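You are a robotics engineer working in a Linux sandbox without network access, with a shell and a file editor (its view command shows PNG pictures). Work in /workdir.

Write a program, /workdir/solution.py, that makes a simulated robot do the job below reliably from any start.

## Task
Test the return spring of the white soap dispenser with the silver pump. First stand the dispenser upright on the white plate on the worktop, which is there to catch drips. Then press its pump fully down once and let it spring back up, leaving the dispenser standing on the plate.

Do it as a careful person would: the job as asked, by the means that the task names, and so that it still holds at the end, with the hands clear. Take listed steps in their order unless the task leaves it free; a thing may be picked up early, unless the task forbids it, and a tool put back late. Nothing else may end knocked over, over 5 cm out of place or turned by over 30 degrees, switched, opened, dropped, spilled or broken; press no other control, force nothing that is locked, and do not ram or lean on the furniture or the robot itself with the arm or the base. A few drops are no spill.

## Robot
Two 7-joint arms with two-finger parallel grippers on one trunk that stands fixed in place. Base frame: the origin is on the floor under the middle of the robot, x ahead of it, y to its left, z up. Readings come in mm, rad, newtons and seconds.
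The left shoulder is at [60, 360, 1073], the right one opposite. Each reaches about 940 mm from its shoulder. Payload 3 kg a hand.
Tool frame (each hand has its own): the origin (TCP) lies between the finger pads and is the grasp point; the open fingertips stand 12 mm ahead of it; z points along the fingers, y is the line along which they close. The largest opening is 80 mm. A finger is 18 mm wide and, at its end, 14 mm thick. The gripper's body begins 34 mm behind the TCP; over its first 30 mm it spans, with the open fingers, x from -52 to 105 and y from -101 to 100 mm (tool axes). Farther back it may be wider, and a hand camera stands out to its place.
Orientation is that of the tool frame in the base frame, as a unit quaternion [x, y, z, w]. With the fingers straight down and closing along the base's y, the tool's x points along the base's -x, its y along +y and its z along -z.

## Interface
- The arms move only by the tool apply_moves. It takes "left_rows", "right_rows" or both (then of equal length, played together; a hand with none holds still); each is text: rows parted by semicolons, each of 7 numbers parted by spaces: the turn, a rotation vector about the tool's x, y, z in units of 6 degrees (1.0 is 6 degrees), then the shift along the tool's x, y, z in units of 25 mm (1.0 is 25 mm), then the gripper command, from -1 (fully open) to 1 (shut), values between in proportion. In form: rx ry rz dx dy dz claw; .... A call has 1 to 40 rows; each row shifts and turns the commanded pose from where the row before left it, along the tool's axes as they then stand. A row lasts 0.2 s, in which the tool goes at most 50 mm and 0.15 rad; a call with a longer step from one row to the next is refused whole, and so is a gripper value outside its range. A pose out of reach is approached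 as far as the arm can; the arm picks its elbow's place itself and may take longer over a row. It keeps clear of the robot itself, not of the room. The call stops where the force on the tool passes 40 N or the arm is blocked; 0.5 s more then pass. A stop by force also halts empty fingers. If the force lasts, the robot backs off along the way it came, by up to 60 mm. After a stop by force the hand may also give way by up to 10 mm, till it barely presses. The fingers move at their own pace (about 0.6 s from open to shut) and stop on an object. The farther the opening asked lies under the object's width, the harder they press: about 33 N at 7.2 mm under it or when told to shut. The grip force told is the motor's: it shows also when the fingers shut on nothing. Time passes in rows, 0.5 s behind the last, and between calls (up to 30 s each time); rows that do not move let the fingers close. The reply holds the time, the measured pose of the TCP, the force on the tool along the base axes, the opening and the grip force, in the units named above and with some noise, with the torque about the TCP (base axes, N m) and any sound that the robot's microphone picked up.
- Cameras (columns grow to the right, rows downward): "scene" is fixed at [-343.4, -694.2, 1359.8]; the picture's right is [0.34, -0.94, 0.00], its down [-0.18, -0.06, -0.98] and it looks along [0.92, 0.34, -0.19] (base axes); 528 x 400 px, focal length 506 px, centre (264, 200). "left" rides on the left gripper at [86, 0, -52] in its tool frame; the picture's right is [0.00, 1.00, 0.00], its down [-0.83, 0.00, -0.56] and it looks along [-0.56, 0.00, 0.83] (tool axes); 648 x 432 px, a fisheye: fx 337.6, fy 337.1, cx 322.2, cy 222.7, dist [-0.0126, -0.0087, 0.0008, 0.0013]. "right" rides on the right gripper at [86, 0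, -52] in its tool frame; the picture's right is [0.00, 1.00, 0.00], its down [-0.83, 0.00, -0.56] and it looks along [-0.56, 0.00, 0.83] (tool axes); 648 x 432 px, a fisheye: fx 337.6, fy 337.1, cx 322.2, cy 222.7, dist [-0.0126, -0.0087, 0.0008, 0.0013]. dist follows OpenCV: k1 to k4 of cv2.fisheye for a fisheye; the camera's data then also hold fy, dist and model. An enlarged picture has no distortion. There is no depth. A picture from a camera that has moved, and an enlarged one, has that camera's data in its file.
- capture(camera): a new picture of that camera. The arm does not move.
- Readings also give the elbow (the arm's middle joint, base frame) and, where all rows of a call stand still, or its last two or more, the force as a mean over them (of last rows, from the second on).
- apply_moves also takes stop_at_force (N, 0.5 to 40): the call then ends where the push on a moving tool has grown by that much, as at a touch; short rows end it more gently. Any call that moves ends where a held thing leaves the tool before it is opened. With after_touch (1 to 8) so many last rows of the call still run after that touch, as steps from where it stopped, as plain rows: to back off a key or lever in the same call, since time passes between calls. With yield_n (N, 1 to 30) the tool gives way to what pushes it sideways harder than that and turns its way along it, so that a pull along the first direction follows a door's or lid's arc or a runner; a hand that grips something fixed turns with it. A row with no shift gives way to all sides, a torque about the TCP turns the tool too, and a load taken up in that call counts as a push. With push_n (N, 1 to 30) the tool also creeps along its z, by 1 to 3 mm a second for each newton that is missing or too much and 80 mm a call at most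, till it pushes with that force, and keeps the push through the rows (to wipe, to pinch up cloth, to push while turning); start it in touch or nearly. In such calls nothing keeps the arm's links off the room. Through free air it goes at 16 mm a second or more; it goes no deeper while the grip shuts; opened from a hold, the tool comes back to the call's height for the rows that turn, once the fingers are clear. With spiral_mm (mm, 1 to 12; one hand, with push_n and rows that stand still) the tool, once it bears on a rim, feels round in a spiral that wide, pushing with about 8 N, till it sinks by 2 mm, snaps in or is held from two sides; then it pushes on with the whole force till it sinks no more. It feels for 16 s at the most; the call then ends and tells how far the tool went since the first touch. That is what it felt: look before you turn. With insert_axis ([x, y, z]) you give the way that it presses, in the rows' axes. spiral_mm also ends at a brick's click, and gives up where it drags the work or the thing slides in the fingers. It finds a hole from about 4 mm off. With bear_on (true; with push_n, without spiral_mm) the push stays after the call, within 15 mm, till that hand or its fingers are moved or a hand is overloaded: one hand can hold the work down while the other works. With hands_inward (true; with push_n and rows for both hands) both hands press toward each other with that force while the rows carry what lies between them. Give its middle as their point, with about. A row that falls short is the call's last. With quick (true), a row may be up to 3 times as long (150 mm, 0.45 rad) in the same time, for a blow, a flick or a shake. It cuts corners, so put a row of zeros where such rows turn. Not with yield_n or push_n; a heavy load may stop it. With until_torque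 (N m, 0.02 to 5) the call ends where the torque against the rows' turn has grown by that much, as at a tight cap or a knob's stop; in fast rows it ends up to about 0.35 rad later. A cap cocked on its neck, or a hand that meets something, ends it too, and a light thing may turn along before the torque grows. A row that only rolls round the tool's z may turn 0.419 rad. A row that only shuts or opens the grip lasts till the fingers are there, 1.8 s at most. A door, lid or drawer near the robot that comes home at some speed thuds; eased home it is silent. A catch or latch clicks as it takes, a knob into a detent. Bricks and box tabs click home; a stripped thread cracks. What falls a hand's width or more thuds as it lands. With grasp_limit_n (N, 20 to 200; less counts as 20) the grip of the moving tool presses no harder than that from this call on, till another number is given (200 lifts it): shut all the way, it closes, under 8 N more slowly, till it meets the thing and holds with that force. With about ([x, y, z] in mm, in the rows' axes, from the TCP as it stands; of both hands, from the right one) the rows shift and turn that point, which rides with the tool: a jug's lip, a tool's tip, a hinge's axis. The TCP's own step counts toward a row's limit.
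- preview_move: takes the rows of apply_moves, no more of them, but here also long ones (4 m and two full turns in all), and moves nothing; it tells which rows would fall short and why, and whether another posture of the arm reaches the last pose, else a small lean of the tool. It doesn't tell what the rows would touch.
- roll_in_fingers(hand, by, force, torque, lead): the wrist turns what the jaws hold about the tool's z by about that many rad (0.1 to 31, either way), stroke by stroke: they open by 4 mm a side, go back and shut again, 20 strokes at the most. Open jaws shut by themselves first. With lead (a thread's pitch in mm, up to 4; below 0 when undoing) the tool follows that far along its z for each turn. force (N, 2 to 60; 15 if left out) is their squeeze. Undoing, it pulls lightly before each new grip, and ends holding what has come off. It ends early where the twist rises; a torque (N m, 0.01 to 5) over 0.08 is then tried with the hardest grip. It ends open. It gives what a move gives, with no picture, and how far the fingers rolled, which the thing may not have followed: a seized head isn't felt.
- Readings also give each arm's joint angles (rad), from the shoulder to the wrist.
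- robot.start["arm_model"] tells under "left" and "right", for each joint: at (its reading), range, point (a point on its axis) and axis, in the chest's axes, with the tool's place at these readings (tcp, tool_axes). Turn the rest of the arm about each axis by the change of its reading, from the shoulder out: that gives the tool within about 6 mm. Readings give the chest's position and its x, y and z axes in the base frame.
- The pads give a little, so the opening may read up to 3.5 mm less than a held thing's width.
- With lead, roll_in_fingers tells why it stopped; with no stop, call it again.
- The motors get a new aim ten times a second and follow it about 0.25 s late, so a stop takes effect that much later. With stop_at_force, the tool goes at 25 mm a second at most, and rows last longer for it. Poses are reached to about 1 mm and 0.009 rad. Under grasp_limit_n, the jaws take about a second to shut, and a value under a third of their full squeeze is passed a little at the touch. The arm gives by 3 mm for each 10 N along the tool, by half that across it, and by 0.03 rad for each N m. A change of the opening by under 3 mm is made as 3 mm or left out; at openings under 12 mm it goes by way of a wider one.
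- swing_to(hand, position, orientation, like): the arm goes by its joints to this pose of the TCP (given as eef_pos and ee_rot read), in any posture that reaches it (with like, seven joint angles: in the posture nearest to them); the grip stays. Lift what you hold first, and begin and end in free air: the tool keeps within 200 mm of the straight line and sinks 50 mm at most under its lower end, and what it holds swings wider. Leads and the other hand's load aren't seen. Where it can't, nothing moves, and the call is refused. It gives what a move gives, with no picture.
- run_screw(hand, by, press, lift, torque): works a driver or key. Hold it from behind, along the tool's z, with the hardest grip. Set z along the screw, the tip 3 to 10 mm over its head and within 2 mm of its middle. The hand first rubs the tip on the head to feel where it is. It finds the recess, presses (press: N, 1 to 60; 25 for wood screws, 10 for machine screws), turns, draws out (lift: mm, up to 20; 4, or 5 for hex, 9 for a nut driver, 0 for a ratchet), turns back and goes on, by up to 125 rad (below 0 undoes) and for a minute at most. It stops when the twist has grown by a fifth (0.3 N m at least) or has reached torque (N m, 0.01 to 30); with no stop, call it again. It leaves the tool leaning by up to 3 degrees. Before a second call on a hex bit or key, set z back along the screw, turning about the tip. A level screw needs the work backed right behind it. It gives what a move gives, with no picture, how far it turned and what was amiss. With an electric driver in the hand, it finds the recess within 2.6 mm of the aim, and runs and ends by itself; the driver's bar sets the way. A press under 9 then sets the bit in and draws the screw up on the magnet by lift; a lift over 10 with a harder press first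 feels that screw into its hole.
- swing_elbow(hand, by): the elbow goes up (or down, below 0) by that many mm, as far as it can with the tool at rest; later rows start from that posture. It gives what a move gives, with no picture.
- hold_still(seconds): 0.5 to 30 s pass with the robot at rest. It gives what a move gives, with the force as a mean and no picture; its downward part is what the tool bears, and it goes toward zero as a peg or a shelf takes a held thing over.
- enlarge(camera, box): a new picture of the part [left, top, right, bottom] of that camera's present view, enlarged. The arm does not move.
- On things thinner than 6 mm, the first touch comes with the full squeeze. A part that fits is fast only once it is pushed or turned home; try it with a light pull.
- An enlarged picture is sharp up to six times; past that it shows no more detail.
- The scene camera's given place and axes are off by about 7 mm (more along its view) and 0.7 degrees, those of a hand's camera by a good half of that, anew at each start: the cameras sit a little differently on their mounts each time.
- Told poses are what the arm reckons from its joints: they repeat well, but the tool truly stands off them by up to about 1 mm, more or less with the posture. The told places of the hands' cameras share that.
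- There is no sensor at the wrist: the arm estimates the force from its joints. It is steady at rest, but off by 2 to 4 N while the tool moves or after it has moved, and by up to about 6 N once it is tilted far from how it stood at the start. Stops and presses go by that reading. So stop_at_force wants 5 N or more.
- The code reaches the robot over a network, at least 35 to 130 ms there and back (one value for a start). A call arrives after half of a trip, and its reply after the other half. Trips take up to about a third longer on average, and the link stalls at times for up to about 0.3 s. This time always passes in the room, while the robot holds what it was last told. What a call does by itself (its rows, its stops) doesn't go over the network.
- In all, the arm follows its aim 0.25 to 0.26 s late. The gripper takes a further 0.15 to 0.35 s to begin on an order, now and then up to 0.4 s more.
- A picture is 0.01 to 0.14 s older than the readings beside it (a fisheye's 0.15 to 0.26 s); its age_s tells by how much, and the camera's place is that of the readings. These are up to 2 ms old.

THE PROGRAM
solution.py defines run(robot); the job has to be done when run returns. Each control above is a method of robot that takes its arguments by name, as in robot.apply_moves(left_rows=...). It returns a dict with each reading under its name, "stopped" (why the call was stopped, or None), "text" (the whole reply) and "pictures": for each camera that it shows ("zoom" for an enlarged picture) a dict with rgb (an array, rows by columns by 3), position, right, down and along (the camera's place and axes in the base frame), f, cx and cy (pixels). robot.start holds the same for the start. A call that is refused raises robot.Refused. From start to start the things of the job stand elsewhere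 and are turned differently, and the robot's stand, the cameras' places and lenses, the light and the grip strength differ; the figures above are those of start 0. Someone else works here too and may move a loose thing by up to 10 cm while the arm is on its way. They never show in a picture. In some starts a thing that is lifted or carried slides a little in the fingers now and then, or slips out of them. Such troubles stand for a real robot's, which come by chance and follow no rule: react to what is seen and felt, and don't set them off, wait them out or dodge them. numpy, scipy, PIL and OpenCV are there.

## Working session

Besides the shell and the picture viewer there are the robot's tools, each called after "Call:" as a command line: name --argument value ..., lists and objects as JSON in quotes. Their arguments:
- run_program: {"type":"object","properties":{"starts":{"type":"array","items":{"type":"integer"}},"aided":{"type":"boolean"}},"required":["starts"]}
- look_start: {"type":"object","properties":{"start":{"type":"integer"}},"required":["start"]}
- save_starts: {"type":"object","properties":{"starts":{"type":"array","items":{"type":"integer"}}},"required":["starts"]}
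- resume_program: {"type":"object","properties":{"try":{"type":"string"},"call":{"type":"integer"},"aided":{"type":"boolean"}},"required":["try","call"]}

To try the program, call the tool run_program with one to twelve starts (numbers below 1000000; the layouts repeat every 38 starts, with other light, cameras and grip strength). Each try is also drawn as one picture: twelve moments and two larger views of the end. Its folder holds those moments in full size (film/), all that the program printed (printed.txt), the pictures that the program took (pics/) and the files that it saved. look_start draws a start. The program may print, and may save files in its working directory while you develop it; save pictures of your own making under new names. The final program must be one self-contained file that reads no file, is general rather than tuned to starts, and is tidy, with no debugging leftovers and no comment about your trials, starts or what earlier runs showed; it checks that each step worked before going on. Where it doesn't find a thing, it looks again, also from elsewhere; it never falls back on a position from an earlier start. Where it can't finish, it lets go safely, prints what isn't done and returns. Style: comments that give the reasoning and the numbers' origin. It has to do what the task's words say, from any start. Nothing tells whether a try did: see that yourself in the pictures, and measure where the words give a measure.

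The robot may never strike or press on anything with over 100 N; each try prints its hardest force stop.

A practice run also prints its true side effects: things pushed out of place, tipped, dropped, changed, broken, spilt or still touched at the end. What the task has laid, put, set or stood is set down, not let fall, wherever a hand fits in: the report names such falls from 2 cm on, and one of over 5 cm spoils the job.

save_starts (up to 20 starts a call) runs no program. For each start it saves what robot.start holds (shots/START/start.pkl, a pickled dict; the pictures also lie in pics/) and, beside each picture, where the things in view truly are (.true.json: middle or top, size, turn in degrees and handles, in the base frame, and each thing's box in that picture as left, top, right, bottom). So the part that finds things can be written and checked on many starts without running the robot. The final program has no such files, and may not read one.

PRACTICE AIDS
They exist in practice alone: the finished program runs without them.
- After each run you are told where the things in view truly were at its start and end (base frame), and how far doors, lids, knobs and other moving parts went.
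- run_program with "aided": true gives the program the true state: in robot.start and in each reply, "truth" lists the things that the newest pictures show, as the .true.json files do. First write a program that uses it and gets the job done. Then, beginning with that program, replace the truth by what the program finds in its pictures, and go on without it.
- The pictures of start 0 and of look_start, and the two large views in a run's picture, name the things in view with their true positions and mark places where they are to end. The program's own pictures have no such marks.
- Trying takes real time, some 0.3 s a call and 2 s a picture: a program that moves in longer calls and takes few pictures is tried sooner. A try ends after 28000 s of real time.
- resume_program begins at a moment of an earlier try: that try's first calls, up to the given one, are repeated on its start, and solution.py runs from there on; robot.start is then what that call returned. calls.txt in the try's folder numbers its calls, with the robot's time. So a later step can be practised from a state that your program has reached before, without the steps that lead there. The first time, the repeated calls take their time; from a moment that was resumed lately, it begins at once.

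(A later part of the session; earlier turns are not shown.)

```bash
cd /workdir && ls -la . src dev && cat dev/build.sh && cat src/a_head.py && cat src/f_job.py
```

```text
.:
total 80
drwxr-xr-x  9 agent agent  4096 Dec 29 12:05 .
drwxr-xr-x 22 root  root   4096 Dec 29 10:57 ..
drwxr-xr-x  2 agent agent  4096 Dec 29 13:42 dev
drwxr-xr-x  2 agent agent  4096 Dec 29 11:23 pics
drwxr-xr-x 32 agent agent  4096 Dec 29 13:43 runs
drwxr-xr-x 50 agent agent  4096 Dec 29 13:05 shots
-rw-r--r--  1 agent agent 38085 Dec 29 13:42 solution.py
drwxr-xr-x  2 agent agent  4096 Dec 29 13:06 src
drwxr-xr-x  2 agent agent  4096 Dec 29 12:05 src_old
drwxr-xr-x  3 agent agent  4096 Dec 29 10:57 start0
-rw-r--r--  1 agent agent  1007 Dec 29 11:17 summ.py

dev:
total 116
drwxr-xr-x 2 agent agent 4096 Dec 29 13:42 .
drwxr-xr-x 9 agent agent 4096 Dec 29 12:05 ..
-rw-r--r-- 1 agent agent 6417 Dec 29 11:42 aided_job.py
-rwxr-xr-x 1 agent agent  225 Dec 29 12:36 build.sh
-rw-r--r-- 1 agent agent  632 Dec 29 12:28 cov.py
-rw-r--r-- 1 agent agent  728 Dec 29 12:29 cov2.py
-rw-r--r-- 1 agent agent 2279 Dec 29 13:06 data.py
-rw-r--r-- 1 agent agent  850 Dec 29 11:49 exp1.py
-rw-r--r-- 1 agent agent  632 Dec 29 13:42 exp2.py
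-rw-r--r-- 1 agent agent 2006 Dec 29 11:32 geo.py
-rw-r--r-- 1 agent agent 1692 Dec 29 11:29 kin.py
-rw-r--r-- 1 agent agent 5975 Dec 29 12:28 lay.pkl
-rw-r--r-- 1 agent agent  713 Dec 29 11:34 map.py
-rw-r--r-- 1 agent agent 1894 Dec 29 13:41 model.pkl
-rw-r--r-- 1 agent agent  790 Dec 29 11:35 plantest.py
-rw-r--r-- 1 agent agent 1203 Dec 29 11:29 reach.py
-rw-r--r-- 1 agent agent 2304 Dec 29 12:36 rec.py
-rw-r--r-- 1 agent agent  868 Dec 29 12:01 sheet.py
-rwxr-xr-x 1 agent agent  651 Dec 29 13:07 show.sh
-rw-r--r-- 1 agent agent  734 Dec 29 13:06 t_close.py
-rw-r--r-- 1 agent agent  572 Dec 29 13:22 t_disp.py
-rw-r--r-- 1 agent agent 1589 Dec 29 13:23 t_fly.py
-rw-r--r-- 1 agent agent  484 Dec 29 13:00 t_mount.py
-rw-r--r-- 1 agent agent 1027 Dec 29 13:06 t_mount2.py
-rw-r--r-- 1 agent agent  411 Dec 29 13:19 t_plate.py
-rw-r--r-- 1 agent agent  881 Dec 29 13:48 t_slide.py
-rw-r--r-- 1 agent agent  760 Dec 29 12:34 t_slide2.py

src:
total 76
drwxr-xr-x 2 agent agent  4096 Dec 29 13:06 .
drwxr-xr-x 9 agent agent  4096 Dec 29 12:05 ..
-rw-r--r-- 1 agent agent  1687 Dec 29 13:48 a_head.py
-rw-r--r-- 1 agent agent 13511 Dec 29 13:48 b_eyes.py
-rw-r--r-- 1 agent agent 12896 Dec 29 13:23 c_room.py
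-rw-r--r-- 1 agent agent  4847 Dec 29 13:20 d_hand.py
-rw-r--r-- 1 agent agent  4672 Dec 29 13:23 e_plan.py
-rw-r--r-- 1 agent agent 12447 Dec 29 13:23 f_job.py
#!/bin/bash
# dev build: with logging
cd /workdir; cat src/a_head.py src/b_eyes.py src/c_room.py src/d_hand.py src/e_plan.py src/f_job.py dev/rec.py > solution.py; python -c "import ast;ast.parse(open('solution.py').read())"
"""Stand the soap dispenser on the plate, then press its pump fully down once.

Units are mm, rad, N and s, in the robot's base frame unless "kitchen" is said.
"""
from dataclasses import dataclass
from functools import cached_property
from itertools import chain, product

import cv2
import numpy as np
from scipy.spatial.transform import Rotation

UP = np.array([0.0, 0.0, 1.0])
SHOULDER = {"left": np.array([60.0, 360.0, 1073.0]), "right": np.array([60.0, -360.0, 1073.0])}
INWARD = {"left": -1, "right": 1}
OPEN, SHUT = -1.0, 1.0
CAMERA_PLACE = (86.0, 0.0, -52.0)
CAMERA_AXES = {"right": (0, 1, 0), "down": (-0.8264, 0, -0.5632), "along": (-0.5632, 0, 0.8264)}

WORKTOP, HOB_TOP = 910.0, 916.0
HOB_WIDTH, HOB_DEPTH = 590.0, 510.0
PLATE_RADIUS, PLATE_RIM, PLATE_WELL = 95.0, 928.0, 917.0

BODY_HALF, BODY_HEIGHT, BODY_ROUND = 36.0, 110.5, 8.0
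HEAD_TOP, STROKE = 166.0, 13.0

GRIP_TILT = np.radians(33.0)
GRIP_BACK, GRIP_HEIGHT = 17.0, 86.0
APPROACH = 70.0
FLOAT, LEG, FOOT_RADIUS, REACH = 13.0, 40.0, 55.0, 960.0
END_INWARDS = np.radians([-65, -40, -15, 20, 45, 70, 100])
RELAY_SPOTS = [(135, v, HOB_TOP) for v in (-220, -100, 20, 140)] + [(60, -370, WORKTOP)]
RELAY_COST, DEAD_END_COST = 1.5, 10.0
SHARP = 0.1
SAFE_HEIGHT = 1090.0
ROUNDS, CENTRED, MOST_SLIDE, MOVED_BY = 16, 20.0, 8.0, 100.0
SURVEY_INWARDS = np.radians([20, -25, 65, -65])
SWEEP = (490, 250, 0, -250, -690, -470)
PLATE_SEEN, DISPENSER_SEEN, WORTH_A_ZOOM, STILL_SEEN = 0.26, 0.36, 0.24, 0.2


class Trouble(Exception):
    """Something that keeps the job from going on."""


def unit(angle):
    return np.array([np.cos(angle), np.sin(angle), 0.0])


def wrap(angle):
    return (angle + np.pi) % (2 * np.pi) - np.pi


# ---------------------------------------------------------------- the job

class Job:
    def __init__(self, robot):
        self.robot = robot
        readings = dict(robot.start)
        self.hands = {side: Hand(robot, readings, side) for side in SHOULDER}
        self.kitchen = None
        self.plate = None      # the middle of the plate's well
        self.dispenser = None  # the middle of its foot, its heading, pitch and roll
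        self.on_plate = self.pressed = False
        self.beyond_reach = set()

    def do(self):
        self.find_kitchen()
        for _ in range(ROUNDS):
            self.find_plate()
            self.find_dispenser()
            self.on_plate = np.linalg.norm((self.dispenser[:3] - self.plate)[:2]) < CENTRED
            if not self.on_plate:
                self.carry()
            elif not self.pressed:
                self.press()
            else:
                return
        raise Trouble(f"{ROUNDS} rounds were not enough")

    # ------------------------------------------------------------ finding

    def find_kitchen(self):
        views = [View(self.robot.start["pictures"][side], hand.shift) for side, hand in self.hands.items()]
        self.kitchen = find_kitchen(views)
        for inward in (0.2, 0.7, -0.3):
            if self.kitchen is None:
                for hand in self.hands.values():
                    hand.go(park_pose(hand.side) + (0, 0, 0, INWARD[hand.side] * inward, 0, 0))
                self.kitchen = find_kitchen([hand.look() for hand in self.hands.values()])
        if self.kitchen is None:
            raise Trouble("the worktop with the hob isn't seen")

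    def nearest_hand(self, point):
        return min(self.hands.values(), key=lambda hand: np.linalg.norm(point - SHOULDER[hand.side]))

    def bring_out(self, hand, pose, posture):
        """Only one arm is over the worktop at a time, so that neither hinders the other."""
        for other in self.hands.values():
            if other is not hand:
                other.park(self.kitchen)
        if hand.fly(self.kitchen, pose, posture):
            return True
        hand.park(self.kitchen)
        return hand.fly(self.kitchen, pose, posture)

    def views(self, last, sweep=()):
        """Pictures from above: of a thing's last place from three sides, then along the worktop."""
        aims = [] if last is None else [(last[:3], inward) for inward in SURVEY_INWARDS]
        aims += [(self.kitchen.to_base((80, v, WORKTOP)), inward) for inward in SURVEY_INWARDS for v in sweep]
        for point, inward in aims:
            hand = self.nearest_hand(point)
            for back in (130, 230):
                pose = survey_pose(hand.side, point, inward, back)
                posture = hand.arm.easiest(pose, self.kitchen)
                if posture is not None and self.bring_out(hand, pose, posture):
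                    yield hand, point, hand.look()
                    break

    def find_plate(self):
        for _, point, view in self.views(self.plate, SWEEP):
            middle, score = fit_plate(view, point, 190)
            note("plate", middle, score)
            if score > PLATE_SEEN:
                self.plate = middle
                return
        raise Trouble("the plate isn't seen")

    def find_dispenser(self):
        inner = np.vstack([ring(30, z, 8) for z in (4, 40, 72, 106)])
        outer = np.array([(0, y, z) for y in (-56, 56) for z in (10, 40, 70, 100)]
                         + [(x, y, z) for x, z in ((52, 0), (-52, 110)) for y in (-30, -15, 15, 30)])
        for hand, _, view in self.views(self.dispenser, SWEEP[::-1]):
            last = [] if self.dispenser is None else [self.dispenser[:3]]
            for spot in chain(last, white_spots(view, self.kitchen, inner, outer)):
                guess = np.array([*spot[:2], self.kitchen.level(spot, self.plate), 0, 0, 0])
                guess, score = fit_standing(view, guess, 16, np.pi / 4)
                note("disp", guess, score)
                if score > WORTH_A_ZOOM:
                    guess, score = fit_standing(hand.zoom(view, guess[:3] + 90 * UP, 130), guess, 10, np.pi / 4)
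                    note("disp", guess, score)
                    if score > DISPENSER_SEEN:
                        self.dispenser = guess
                        return
        raise Trouble("the dispenser isn't seen standing")

    def find_spout(self):
        """Turn the dispenser's heading to its spout's; the square body leaves four to choose from."""
        scores = np.zeros(4)
        for hand, point, view in self.views(self.dispenser):
            view = hand.zoom(view, point + 90 * UP, 130)
            guess = still_there(view, self.dispenser, 0.15)
            if guess is None:
                return False
            self.dispenser = guess
            scores += spout_scores(view, guess)
            note("spout", scores)
            if scores.max() > max(0.1, 2 * np.sort(scores)[-2]):
                break
        self.dispenser[3] += np.argmax(scores) * np.pi / 2
        return True

    # ------------------------------------------------------------ carrying

    def carry(self):
        """One try at taking the dispenser to the plate, or to where an arm can take it on from."""
        if not self.find_spout():
            return
        foot, spout = self.dispenser[:3], self.dispenser[3]
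        options = plans([hand.arm for hand in self.hands.values()], self.kitchen, self.plate, foot, spout)
        for carry in [option for option in options if option.key not in self.beyond_reach][:12]:
            hand = self.hands[carry.side]
            path = way_in(foot, carry.way[0, 3])
            note("plan", carry.side, carry.cost, carry.end, np.degrees(carry.inward))
            if self.bring_out(hand, path[0], carry.posture) and hand.can_follow([*path, *carry.way, *carry.way_out]):
                break
        else:
            raise Trouble("no arm can take the dispenser where it stands")
        if self.close_in(hand, carry):
            hand.set_claw(SHUT)
            if hand.holds_body:
                self.haul(hand, carry)
            self.let_go(hand)

    def close_in(self, hand, carry):
        """Bring the open fingers round the body. It would tip before a push is felt, so look at each step."""
        guess = np.array([*self.dispenser[:3], carry.way[0, 3], 0, 0])
        trail = []
        for share in (1 / 3, 2 / 3, 1, 1.43, 2):
            view = hand.look()
            note("close", share)
            guess = still_there(view, guess, 0 if trail else 0.08)
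            if guess is None:
                break
            self.dispenser = guess
            trail.append(hand.pose)
            pose = [np.interp(share, (0, 1, 2), line) for line in np.transpose(way_in(guess[:3], guess[3]))]
            if not hand.go(np.array(pose), step=5, turn=0.05, stop_at_force=8):
                self.beyond_reach.add(carry.key)
                break
        else:
            return True
        hand.go(*trail[::-1], step=15)
        return False

    def haul(self, hand, carry):
        """Float the held dispenser to the carry's end and set it down; after a mishap, on a flat place."""
        way = way_between(hand.side, self.kitchen, self.plate, self.dispenser[:3], self.dispenser[3],
                          carry.end, carry.inward)
        gripped = foot_drop(hand.look(), held(hand.pose))
        note("gripped", gripped)
        if gripped is None:
            return
        slide = 0.0
        for index in range(1, len(way)):
            arrived = hand.go(raised(way[index], slide), step=12, turn=0.06)
            drop = foot_drop(hand.look(), held(hand.pose))
            note("haul", index, arrived, drop, gripped)
            if not hand.holds_body:
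                return
            if drop is None or drop - gripped > MOST_SLIDE:
                self.set_down(hand)
                if self.kitchen.level(held(hand.pose)[:3], self.plate, FOOT_RADIUS) is not None:
                    return
                hand.set_claw(OPEN)
                hand.go(raised(way[index], -FLOAT), step=3, stop_at_force=7)
                hand.set_claw(SHUT)
                slide = 0.0
                break
            if not arrived:
                self.beyond_reach.add(carry.key)
                break
            slide = max(drop - gripped, 0.0)
        else:
            height = self.set_down(hand) - slide
            note("down", height, carry.end)
            if height < carry.end[2] + 5:
                return
        back = []
        for pose in way[index:0:-1]:
            back.append(raised(pose, slide))
            foot = held(pose)[:3]
            if (self.kitchen.level(foot, self.plate, FOOT_RADIUS) is not None
                    and np.linalg.norm(foot - self.plate) > PLATE_RADIUS + FOOT_RADIUS + MOVED_BY):
                break
        hand.go(*back, step=12, turn=0.06)
        self.set_down(hand)

    def set_down(self, hand):
        """Lower the dispenser till it bears; the height of its foot then, had it not slid."""
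        foot = held(hand.pose)[:3]
        hand.go(raised(hand.pose, self.kitchen.level(foot, self.plate) - 6 - foot[2]), step=3, stop_at_force=7)
        return held(hand.pose)[2]

    def let_go(self, hand):
        """Open, and leave the way that the fingers come in."""
        hand.set_claw(OPEN)
        self.dispenser = held(hand.pose)
        _, clear, _ = way = way_in(self.dispenser[:3], self.dispenser[3])
        hand.go(clear, step=10)
        hand.go(way[0], step=20)

    # ------------------------------------------------------------ pressing

    def press(self):
        """Press the pump's head with the shut fingertips, straight down, and let it come up again."""
        hand = self.nearest_hand(self.dispenser[:3])
        for heading, tilt, posture in presses(hand.arm, self.kitchen, self.dispenser[:3])[:6]:
            touch = touch_pose(self.dispenser[:3], heading, tilt)
            note("pressplan", touch)
            if (self.bring_out(hand, raised(touch, 60), posture)
                    and hand.can_follow([raised(touch, -STROKE - 5)])):
                break
        else:
            raise Trouble("no arm reaches the pump")
        for height in (34, 8):
            view = hand.look()
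            note("prepress")
            guess = still_there(view, self.dispenser, 0.08)
            if guess is None:
                hand.go(raised(touch, 60))
                return
            self.dispenser = guess
            touch = touch_pose(guess[:3], heading, tilt)
            hand.go(raised(touch, height), step=5, stop_at_force=8)
        hand.set_claw(SHUT)
        depth = self.stroke(hand, touch)
        note("stroke", depth)
        hand.go(raised(touch, 8), step=3)
        hand.go(raised(touch, 60), step=15)
        hand.set_claw(OPEN)
        if depth is not None:
            self.pressed = True
            if depth < STROKE - 4:
                raise Trouble(f"the pump went down by only {depth:.0f} of its {STROKE:.0f} mm")
            sunk = head_sunk(hand.look(), self.dispenser)
            note("sunk", sunk)
            if sunk > STROKE / 2:
                raise Trouble("the pump has not sprung back up")

    def stroke(self, hand, touch):
        """Push in 2 mm steps till the pump bottoms; how deep that was, or None if nothing was met."""
        depths = [-np.inf] * 2
        while depths[-1] < STROKE + 6 and len(depths) < 40:
            stopped = hand.play([touch, raised(touch, -2)])
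            depths.append(touch[2] - hand.pose[2])
            if stopped or (depths[-1] > STROKE - 4 and depths[-1] - depths[-3] < 0.6):
                return max(depths)
        return None

    def withdraw(self):
        """Leave nothing in the fingers and both hands well clear."""
        for hand in self.hands.values():
            if hand.holds_body:
                self.set_down(hand)
                self.let_go(hand)
            if self.kitchen is not None:
                hand.park(self.kitchen)


def run(robot):
    job = Job(robot)
    try:
        job.do()
        print("Done: the dispenser stands on the plate; its pump was pressed once and sprang back.")
    except (Trouble, robot.Refused) as why:
        left = ["standing the dispenser on the plate"] * (not job.on_plate) + ["pressing the pump"] * (not job.pressed)
        print(f"Not done: {' and '.join(left) or 'the last check'}: {why}.")
    job.withdraw()
```

```bash
cd /workdir && cat src/c_room.py src/d_hand.py
```

```text
# ---------------------------------------------------------------- the room

class Kitchen:
    """The kitchen's frame: origin at the middle of the hob's front edge, u to the wall, v left."""

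    SOLIDS = np.array([
        (-92, 600, -2000, 656, 0, HOB_TOP),      # worktop with the hob
        (-2000, 0, -2000, -617, 0, WORKTOP),     # its other leg, with the sink
        (505, 900, -2000, 2000, 0, 2500),        # back wall
        (175, 600, 330, 660, 1355, 2500),        # wall cupboards and their handles
        (135, 175, 370, 400, 1395, 1600),
        (175, 600, -2000, -297, 1355, 2500),
        (135, 175, -370, -340, 1395, 1600),
        (60, 600, -300, 330, 1635, 2500),        # hood
        (-80, 600, 665, 1300, 0, 1800),          # fridge
        (285, 600, 410, 620, 0, 1165),           # kettle
        (330, 600, -470, -170, 0, 1240),         # oven gloves and utensil pot
        (285, 600, -560, -310, 0, 928),          # the board under the pot
        (410, 600, -900, -560, 0, 1200),         # boards leaning on the wall
        (130, 600, -1400, -850, 0, 1120),        # toaster
    ], float)

    def __init__(self, origin, angle):
        self.origin = np.array([origin[0], origin[1], 0.0])
        self.angle = angle
        self.axes = np.array([unit(angle), unit(angle + np.pi / 2), UP])

    def to_base(self, points):
        return self.origin + np.asarray(points, float) @ self.axes

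    def from_base(self, points):
        return (np.asarray(points, float) - self.origin) @ self.axes.T

    def distance(self, points):
        """How far each point lies from the nearest solid."""
        p = self.from_base(points)[..., None, :]
        out = np.maximum(np.maximum(self.SOLIDS[:, 0::2] - p, p - self.SOLIDS[:, 1::2]), 0)
        return np.linalg.norm(out, axis=-1).min(-1)

    def level(self, foot, plate, margin=0.0):
        """The height of what lies under a foot point; None if there is a step within `margin` of it."""
        u, v, _ = self.from_base(foot)
        on_hob = min(u, HOB_WIDTH / 2 - abs(v))
        on_plate = PLATE_RADIUS - np.linalg.norm((foot - plate)[:2])
        if abs(on_hob) < margin or -margin < on_plate < 1.2 * margin:
            return None
        return PLATE_WELL if on_plate > 0 else HOB_TOP if on_hob > 0 else WORKTOP

    def route(self, start, end):
        """Corners of a way over the worktop that passes behind the hob's keys."""
        a, b = self.from_base(start), self.from_base(end)
        line = np.linspace(a, b, 40)
        corners = []
        if np.any((line[:, 0] < 110) & (line[:, 1] > -275) & (line[:, 1] < 215)):
            corners = [self.to_base((115, v, 0)) for v in (-280, 220)
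                       if min(a[1], b[1]) < v < max(a[1], b[1])]
        if b[1] < a[1]:
            corners.reverse()
        return np.array([start, *corners, end])[:, :2]


# ---------------------------------------------------------------- hand poses

def tool_axes(pose):
    """Rotation matrices of poses (x, y, z, heading, tilt, roll)."""
    pose = np.asarray(pose, float)
    angles = np.stack([pose[..., 3], pose[..., 5], pose[..., 4] + np.pi / 2], -1)
    return Rotation.from_euler("ZXY", angles.reshape(-1, 3)).as_matrix().reshape(*pose.shape[:-1], 3, 3)


def pose_by(foot, heading, back, height, tilt):
    return np.array([*(np.asarray(foot) - back * unit(heading) + height * UP), heading, tilt, 0.0])


def grip_pose(foot, heading):
    return pose_by(foot, heading, GRIP_BACK, GRIP_HEIGHT, GRIP_TILT)


def held(pose):
    """The dispenser's place (foot, heading, pitch, roll) in a hand at this pose."""
    guess = pose - (0, 0, 0, 0, GRIP_TILT, 0)
    guess[:3] = place(np.array([[GRIP_BACK, 0, -GRIP_HEIGHT]]), guess)[0, 0]
    return guess


def touch_pose(foot, heading, tilt):
    """The pose in which the shut fingertips' lower edge, at (9, 0, 12) in the tool, lies on the pump's middle."""
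    sin, cos = np.sin(tilt), np.cos(tilt)
    return pose_by(foot, heading, 12 * cos - 9 * sin, HEAD_TOP + 12 * sin + 9 * cos, tilt)


def raised(pose, height):
    return pose + (0, 0, height, 0, 0, 0)


def backed(pose, distance):
    out = np.array(pose)
    out[:3] -= distance * tool_axes(pose)[:, 2]
    return out


def stand_off(foot, heading):
    return pose_by(foot, heading, 85.0, 215.0, np.radians(62))


def bearing(side, point):
    d = np.asarray(point)[..., :2] - SHOULDER[side][:2]
    return np.arctan2(d[..., 1], d[..., 0])


def inward_heading(side, point, inward):
    """The heading that is turned by `inward` from the arm's bearing toward the other arm."""
    return bearing(side, point) + INWARD[side] * inward


def in_wrist_range(side, point, heading):
    """The same heading, within half a turn of the middle of the last joint's range."""
    middle = inward_heading(side, point, np.pi / 4)
    return middle + wrap(heading - middle)


def sample(path, step=40.0, turn=0.15):
    out = [np.asarray(path[0], float)]
    for end in path[1:]:
        start = out[-1]
        n = max(np.linalg.norm(end[:3] - start[:3]) / step, np.linalg.norm(end[3:] - start[3:]) / turn)
        out.extend(np.linspace(start, end, max(1, int(np.ceil(n))) + 1)[1:])
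    return np.array(out)


def park_pose(side):
    heading = -INWARD[side] * np.radians(10)
    return np.array([*(SHOULDER[side] + 270 * unit(heading))[:2], 1270, heading, np.pi / 2, 0])


def survey_pose(side, point, inward, back):
    heading = inward_heading(side, point, inward)
    spot = point - back * unit(heading)
    reach = np.clip(np.linalg.norm((spot - SHOULDER[side])[:2]), 290, 660)
    x, y, _ = SHOULDER[side] + reach * unit(bearing(side, spot))
    return np.array([x, y, 1230, heading, np.radians(84), 0])


# ---------------------------------------------------------------- rehearsing

class Arm:
    """An arm's joints, to rehearse paths before the real arm takes one."""

    HAND_BALLS = np.array(
        [(0, y, z, 26) for y in (-80, -40, 0, 40, 80) for z in (-55, -90)]
        + [(0, -46, -5, 18), (0, 46, -5, 18), (95, 0, -68, 20), (-40, 0, -64, 25),
           (0, 0, -135, 60), (0, 0, -200, 50), (0, 0, -245, 50)], float)

    def __init__(self, side, start):
        self.side = side
        model = start["arm_model"][side]
        chest, chest_axes = np.array(start["chest position"]), np.array(start["chest axes"])
        self.at = np.array(model["at"])
        self.low, self.high = np.array(model["range"]).T
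        self.points = chest + np.array(model["point"]) @ chest_axes
        self.hinges = np.array(model["axis"]) @ chest_axes
        self.tcp = chest + np.array(model["tcp"]) @ chest_axes
        self.axes = (np.array(model["tool_axes"]) @ chest_axes).T
        self.random = np.random.default_rng(0)

    def links(self, angles):
        """For each posture: the TCP, the tool's axes, and each joint's point and hinge."""
        turn, shift = np.tile(np.eye(3), (len(angles), 1, 1)), np.zeros((len(angles), 3))
        points, hinges = [], []
        for point, hinge, change in zip(self.points, self.hinges, (angles - self.at).T):
            points.append(turn @ point + shift)
            hinges.append(turn @ hinge)
            turn = turn @ Rotation.from_rotvec(np.outer(change, hinge)).as_matrix()
            shift = points[-1] - turn @ point
        return turn @ self.tcp + shift, turn @ self.axes, np.stack(points, 1), np.stack(hinges, 1)

    def step(self, angles, poses):
        """The postures one least-squares step nearer to the poses, and how far off these were."""
        tcp, axes, points, hinges = self.links(angles)
        turn = Rotation.from_matrix(tool_axes(poses) @ axes.transpose(0, 2, 1))
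        error = np.hstack([(poses[:, :3] - tcp) / 300, turn.as_rotvec()])
        effects = np.concatenate([np.cross(hinges, tcp[:, None] - points) / 300, hinges], 2)
        for _ in range(2):
            normal = effects.transpose(0, 2, 1) @ effects + 2e-4 * np.eye(6)
            moved = angles + (effects @ np.linalg.solve(normal, error[..., None]))[..., 0].clip(-0.4, 0.4)
            effects = effects * ((moved > self.low) & (moved < self.high))[..., None]
        return moved.clip(self.low, self.high), 300 * np.linalg.norm(error, axis=1)

    def settle(self, angles, poses, steps):
        """The postures that reach the poses from these angles on, and which of them do."""
        angles, open_ = np.array(angles), np.arange(len(angles))
        for _ in range(steps):
            angles[open_], off = self.step(angles[open_], poses[open_])
            open_ = open_[off > 2]
            if not len(open_):
                break
        return angles, ~np.isin(np.arange(len(angles)), open_)

    def postures(self, pose):
        """Postures for one pose, with the elbow upright or leaning to either side."""
        ahead = INWARD[self.side] * bearing(self.side, pose)
        twist = ahead - INWARD[self.side] * pose[3]
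        seeds = [(ahead - 0.8 * lean, 0.5, lean, 1.6, 0, 1.2, twist) for lean in (0, 0.5, -0.5, 1, -1)]
        angles, reached = self.settle(seeds, np.tile(pose, (len(seeds), 1)), 30)
        return angles[reached]

    def clearance(self, angles, kitchen):
        """For each posture: the arm's gap to the furniture, and the hand's lowest point."""
        tcp, axes, points, _ = self.links(angles)
        balls = tcp[:, None] + self.HAND_BALLS[:, :3] @ axes.transpose(0, 2, 1)
        forearm = np.linspace(points[:, 3], points[:, 5], 5, axis=1)
        gap = np.minimum((kitchen.distance(balls) - self.HAND_BALLS[:, 3]).min(1),
                         kitchen.distance(forearm).min(1) - 62)
        return gap, (balls[..., 2] - self.HAND_BALLS[:, 3]).min(1)

    def strain(self, angles, kitchen):
        """How badly each posture suits the arm: 0 is easy, about 1 is at some limit."""
        gap, _ = self.clearance(angles, kitchen)
        elbow = self.links(angles)[2][:, 3]
        shares = [np.minimum(angles - self.low, self.high - angles).min(1) / 0.3,
                  np.abs(angles[:, 5]) / 0.3,
                  (angles[:, 3] - 0.47) / 0.4,
                  (np.linalg.norm(elbow[:, :2], axis=1) - 180) / 100,
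                  (elbow[:, 2] - 1100) / 150,
                  (gap - 8) / 20]
        return np.where(gap < 8, np.inf, np.sum(np.clip(1 - np.array(shares), 0, None) ** 2, 0))

    def easiest(self, pose, kitchen):
        """The posture that suits a pose best; None if none reaches it."""
        postures = self.postures(pose)
        strains = self.strain(postures, kitchen) if len(postures) else [np.inf]
        return postures[np.argmin(strains)] if np.isfinite(min(strains)) else None

    def swings_clear(self, starts, ends, kitchen):
        """Which swings by the joints keep off the furniture and above the dispenser."""
        angles = np.linspace(starts, ends, 25)
        gap, lowest = (x.reshape(25, -1) for x in self.clearance(angles.reshape(-1, 7), kitchen))
        return ((gap.min(0) > np.minimum(gap[[0, -1]].min(0) - 2, 25))
                & (lowest.min(0) > np.minimum(lowest[0] - 2, SAFE_HEIGHT)))

    def stopovers(self, start, goal, kitchen):
        """The first postures of the ways to a goal in one to three clear swings, the shortest first."""
        stops = (np.linspace(start, goal, 900) + self.random.normal(0, 0.45, (900, 7))).clip(self.low, self.high)
        gap, lowest = self.clearance(stops, kitchen)
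        stops = np.vstack([goal, stops[(gap > 30) & (lowest > SAFE_HEIGHT) & (self.strain(stops, kitchen) < 1)]])
        firsts = stops[self.swings_clear(start, stops, kitchen)]
        lasts = stops[self.swings_clear(stops, goal, kitchen)]
        if not len(firsts):
            return firsts
        between = np.linalg.norm(firsts[:, None] - lasts, axis=2)
        lasts, between = lasts[between.argmin(1)], between.min(1)
        length = np.linalg.norm(firsts - start, axis=1) + between + np.linalg.norm(goal - lasts, axis=1)
        order = np.argsort(length + 2 * (between > 0))
        return firsts[order[self.swings_clear(firsts, lasts, kitchen)[order]]]

    def rehearse(self, angles, paths, kitchen):
        """The strain along each path from its joint angles on (infinite: can't), and the last angles."""
        paths = [sample(path, 30, 0.1) for path in paths]
        lengths = np.array([len(path) for path in paths])
        angles = np.array(angles)
        worst, total = np.zeros(len(paths)), np.zeros(len(paths))
        for index in range(lengths.max()):
            live = np.flatnonzero(np.isfinite(worst) & (index < lengths))
            if not len(live):
                break
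            angles[live], reached = self.settle(angles[live], np.array([paths[k][index] for k in live]), 8)
            strain = np.where(reached, self.strain(angles[live], kitchen), np.inf)
            worst[live] = np.maximum(worst[live], strain)
            total[live] += strain
        return worst + total / lengths, angles


# ---------------------------------------------------------------- moving

class Hand:
    """One arm with its gripper and camera. `readings` is shared by both and always the newest."""

    def __init__(self, robot, readings, side):
        self.robot, self.readings, self.side = robot, readings, side
        self.arm = Arm(side, robot.start)
        self.shift = mount_shift(robot.start["pictures"][side])
        self.claw = OPEN

    def call(self, control, **arguments):
        reply = getattr(self.robot, control)(**arguments)
        self.readings.update(reply)
        return reply

    def read(self, name):
        return np.array(self.readings[f"{self.side}_{name}"], float)

    @property
    def pose(self):
        position = self.read("eef_pos")
        heading, roll, pitch = Rotation.from_quat(self.read("ee_rot")).as_euler("ZXY")
        return np.array([*position, in_wrist_range(self.side, position, heading), wrap(pitch - np.pi / 2), roll])

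    def is_at(self, pose):
        off = self.pose - pose
        return np.linalg.norm(off[:3]) < 8 and np.abs(wrap(off[3:])).max() < 0.06

    def look(self):
        return View(self.call("capture", camera=self.side)["pictures"][self.side], self.shift)

    def zoom(self, view, point, radius):
        """An enlarged picture of what lies within `radius` mm of a point in the present view."""
        half = view.focal * radius / np.linalg.norm(point - view.position)
        middle = view.project(point).clip(half, view.size - half)
        box = [int(x) for x in (*(middle - half), *(middle + half))]
        enlarged = View(self.call("enlarge", camera=self.side, box=box)["pictures"]["zoom"])
        enlarged.position = view.position
        return enlarged

    def rows(self, poses):
        """The rows that lead from each pose to the next."""
        axes = tool_axes(poses)
        back = axes[:-1].transpose(0, 2, 1)
        turns = Rotation.from_matrix(back @ axes[1:]).as_rotvec() / np.radians(6)
        shifts = np.einsum("nij,nj->ni", back, np.diff(poses[:, :3], axis=0)) / 25
        return {f"{self.side}_rows": ";".join(" ".join(f"{x:.4f}" for x in (*turn, *shift, self.claw))
                                              for turn, shift in zip(turns, shifts))}

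    def play(self, poses, still=2, **options):
        """Run through the poses and come to rest; why the call was stopped, or None."""
        return self.call("apply_moves", **self.rows(np.array([*poses] + [poses[-1]] * still)), **options)["stopped"]

    def go(self, *path, step=30.0, turn=0.1, **options):
        """Go straight from pose to pose; whether the hand got to the last one."""
        poses = sample([self.pose, *path], step, turn)
        for first in range(0, len(poses) - 1, 38):
            part = poses[first:first + 39]
            if self.play(part, **options) or not self.is_at(part[-1]):
                return False
        return True

    def can_follow(self, path):
        """Whether the robot itself expects to get through these poses from where it is."""
        poses = sample([self.pose, *path])
        poses = poses[np.linspace(0, len(poses) - 1, min(len(poses), 41)).round().astype(int)]
        try:
            return "fall short" not in self.robot.preview_move(**self.rows(poses))["text"]
        except self.robot.Refused:
            return False

    def swing(self, position, axes, posture):
        try:
            return not self.call("swing_to", hand=self.side, position=position.tolist(), like=posture.tolist(),
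                                 orientation=Rotation.from_matrix(axes).as_quat().tolist())["stopped"]
        except self.robot.Refused:
            return False

    def fly(self, kitchen, pose, posture):
        """Swing the empty hand to a pose above the things, by stopovers where the straight swing isn't clear."""
        for _ in range(5):
            for stop in self.arm.stopovers(self.read("joint angles"), posture, kitchen)[:6]:
                if np.array_equal(stop, posture):
                    if self.swing(pose[:3], tool_axes(pose), posture):
                        return self.is_at(pose)
                elif self.swing(*(x[0] for x in self.arm.links(stop[None])[:2]), stop):
                    break
        return False

    def park(self, kitchen):
        """Draw the empty hand back in front of its shoulder."""
        pose = park_pose(self.side)
        if not self.is_at(pose) and not self.fly(kitchen, pose, self.arm.easiest(pose, kitchen)):
            self.go(pose)

    def set_claw(self, claw):
        """Six rows and the half second behind them cover the gripper's delay and its 0.6 s of travel."""
        self.claw = claw
        self.play([self.pose], still=6)

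    @property
    def holds_body(self):
        return self.claw == SHUT and abs(self.read("finger_gap") - 2 * BODY_HALF + 1) < 4
```

```bash
cd /workdir && cat src/e_plan.py && cat dev/rec.py dev/show.sh
```

```text
# ---------------------------------------------------------------- planning

@dataclass
class Carry:
    """One hand taking the dispenser to a foot point."""
    side: str
    posture: np.ndarray  # joint angles at the stand-off
    way: np.ndarray      # grip poses, from where it stands to over the end
    end: np.ndarray
    inward: float        # the hand's heading there, against the arm's bearing
    cost: float

    @property
    def way_out(self):
        return way_in(self.end, self.way[-1, 3])[::-1]

    @property
    def key(self):
        """The same for carries that differ only by what measuring anew changes."""
        return self.side, self.inward, *np.round(self.end / 100), round(self.way[0, 3])


def way_between(side, kitchen, plate, start, heading, end, end_inward):
    """Grip poses, LEG apart at most, that float the dispenser from one foot point to over another."""
    corners = np.pad(kitchen.route(start, end), ((0, 0), (0, 4)))
    feet = sample(corners, LEG)[:, :3]
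    near_plate = np.linalg.norm((feet - plate)[:, :2], axis=1) < PLATE_RADIUS + FOOT_RADIUS + LEG
    feet[:, 2] = np.where(near_plate, PLATE_RIM, HOB_TOP) + FLOAT
    inwards = np.linspace(INWARD[side] * (heading - bearing(side, start)), end_inward, len(feet))
    return np.array([grip_pose(start, heading)]
                    + [grip_pose(foot, inward_heading(side, foot, a)) for foot, a in zip(feet, inwards)])


def way_in(foot, heading):
    grip = grip_pose(foot, heading)
    return [stand_off(foot, heading), backed(grip, APPROACH), grip]


def carries(arms, kitchen, plate, start, spout, ends):
    """All single carries to these ends that an arm can do, the easiest first."""
    found = []
    for arm in arms:
        options = []
        for face in (0, np.pi / 2, -np.pi / 2):
            heading = in_wrist_range(arm.side, start, spout + face)
            path = way_in(start, heading)
            postures = arm.postures(path[0])
            if not len(postures):
                continue
            costs, gripping = arm.rehearse(postures, [path] * len(postures), kitchen)
            for k, end, inward in product(np.argsort(costs)[:2], ends, END_INWARDS):
                if np.isfinite(costs[k]) and np.linalg.norm(end - SHOULDER[arm.side]) < REACH:
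                    way = way_between(arm.side, kitchen, plate, start, heading, end, inward)
                    options.append((Carry(arm.side, postures[k], way, end, inward, costs[k]), gripping[k]))
        if options:
            paths = [[*c.way, *c.way_out] for c, _ in options]
            costs, _ = arm.rehearse([angles for _, angles in options], paths, kitchen)
            for (carry, _), cost in zip(options, costs):
                carry.cost = max(carry.cost, cost) + 0.1 * abs(carry.way[-1, 3] - carry.way[0, 3])
            found += [carry for carry, _ in options if np.isfinite(carry.cost)]
    return sorted(found, key=lambda carry: carry.cost)


def plans(arms, kitchen, plate, start, spout):
    """The first carries of the ways to the plate, the easiest first."""
    found = carries(arms, kitchen, plate, start, spout, [plate])
    best = found[0].cost if found else np.inf
    if best < RELAY_COST:
        return found
    spots = [kitchen.to_base(spot) for spot in RELAY_SPOTS]
    onward = {}
    for relay in carries(arms, kitchen, plate, start, spout,
                         [spot for spot in spots if np.linalg.norm(spot - start) > 40]):
        relay.cost += RELAY_COST
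        turned = wrap(spout + relay.way[-1, 3] - relay.way[0, 3])
        state = (*relay.end, round(turned / 0.3))
        if state not in onward and relay.cost < best:
            rest = carries(arms, kitchen, plate, relay.end, turned, [plate])
            onward[state] = rest[0].cost if rest else DEAD_END_COST
        relay.cost += onward.get(state, DEAD_END_COST)
        best = min(best, relay.cost)
        found.append(relay)
    return sorted(found, key=lambda carry: carry.cost)


def presses(arm, kitchen, foot):
    """Headings, tilts and postures for pressing the pump: the easiest and steepest first."""
    options = []
    for tilt, inward in product(np.radians([82, 72, 60, 48]), np.radians([-60, -35, -15, 20, 50, 80])):
        touch = touch_pose(foot, inward_heading(arm.side, foot, inward), tilt)
        posture = arm.easiest(raised(touch, 60), kitchen)
        if posture is not None:
            cost = arm.rehearse([posture], [[raised(touch, 60), raised(touch, -STROKE - 5)]], kitchen)[0][0]
            options.append((cost - tilt, touch[3], tilt, posture))
    return [option[1:] for option in sorted(options, key=lambda option: option[0]) if np.isfinite(option[0])]


import pickle, builtins, traceback
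LOG = open('log.txt', 'w')
REC = None
def fmt(x):
    if isinstance(x, np.ndarray) and x.shape == (6,): return str([*x[:3].round(1).tolist(), *np.degrees(x[3:]).round(1).tolist()])
    if isinstance(x, np.ndarray): return str(x.round(2).tolist())
    return f"{x:.2f}" if isinstance(x, (float, np.floating)) else str(x)
def note(*a):
    builtins.print('  #', *map(fmt, a), file=LOG, flush=True)
    if REC.log: REC.log[-1].setdefault('tag', a[0]); REC.log[-1].setdefault('notes', []).append(a)
class Recorder:
    def __init__(s, robot):
        s.r = robot; s.start = robot.start; s.Refused = robot.Refused; s.log = []; s.T = {}; s.n = 0; s.last = dict(robot.start); s.side = 'left'; s.rec(robot.start, 'start', {})
    def rec(s, rep, name, kw):
        for t in rep.get('truth', []): s.T[t['name']] = t
        s.last.update({k: v for k, v in rep.items() if k not in ('pictures', 'truth', 'text')})
        if rep.get('pictures'):
            s.log.append(dict(n=s.n, pictures=rep['pictures'], truth=dict(s.T), read=dict(s.last)))
        if name == 'preview_move': builtins.print(s.n, 'preview', rep['text'][:200].replace('\n', ' '), file=LOG, flush=True)
        elif name != 'start':
            side = s.side = 'left' if 'left_rows' in kw else 'right' if 'right_rows' in kw else kw.get('hand', kw.get('camera', s.side))
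            d = s.T.get('soap dispenser', {}); p = s.T.get('side plate', {}); r = s.last
            builtins.print(s.n, name[:5], r['time'], side[0], r[side + '_eef_pos'], 'F', r[side + '_contact_force'], 'gap', r[side + '_finger_gap'], '| D', d.get('centre'), d.get('yaw'), d.get('tilt'), 'P', p.get('centre', [0])[:2], 'pump', s.T.get('soap pump', {}).get('now'), rep.get('stopped') or '', rep.get('sound', ''), file=LOG, flush=True)
    def __getattr__(s, name):
        def f(**kw):
            s.n += 1
            try: rep = getattr(s.r, name)(**kw)
            except s.Refused as e: builtins.print(s.n, name, 'REFUSED', e, file=LOG, flush=True); raise
            s.rec(rep, name, kw); return rep
        return f
_run = run
def run(robot):
    global REC
    REC = Recorder(robot)
    try: _run(REC)
    except Exception: traceback.print_exc(file=LOG); LOG.flush(); raise
    finally: pickle.dump(REC.log, open('log.pkl', 'wb'))
#!/bin/bash
# compact view of runs' logs
for d in /workdir/runs/$1; do echo "== $(basename $d): $(cat $d/printed.txt | tail -1 | cut -c1-120)"; awk '
/# plan/ {printf "PLAN %s %s in%s | ",$3,$4,$NF}
/# still/ {printf "%s/%s ",$(NF-1),$NF}
/# plate/ {printf "P%s ",$NF}
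/# disp/ {printf "D%s ",$NF}
/# gripped/ {g=$3; printf "G%s ",$3}
/# haul/ {if($4!="True"||$5=="None"||$5-g>2.5||g-$5>2.5) printf "h%s:%s:%s ",$3,substr($4,1,1),$5}
/# down/ {printf "down%s ",$3}
/# (stroke|sunk)/ {printf "%s%s ",$2,$3}
/REFUSED/ {printf "REFUSED "}
/preview/ {if($0!~/every row/) printf "NOPREV "}
/Traceback/ {printf "TRACEBACK "}
END{print ""}' $d/log.txt; done
```

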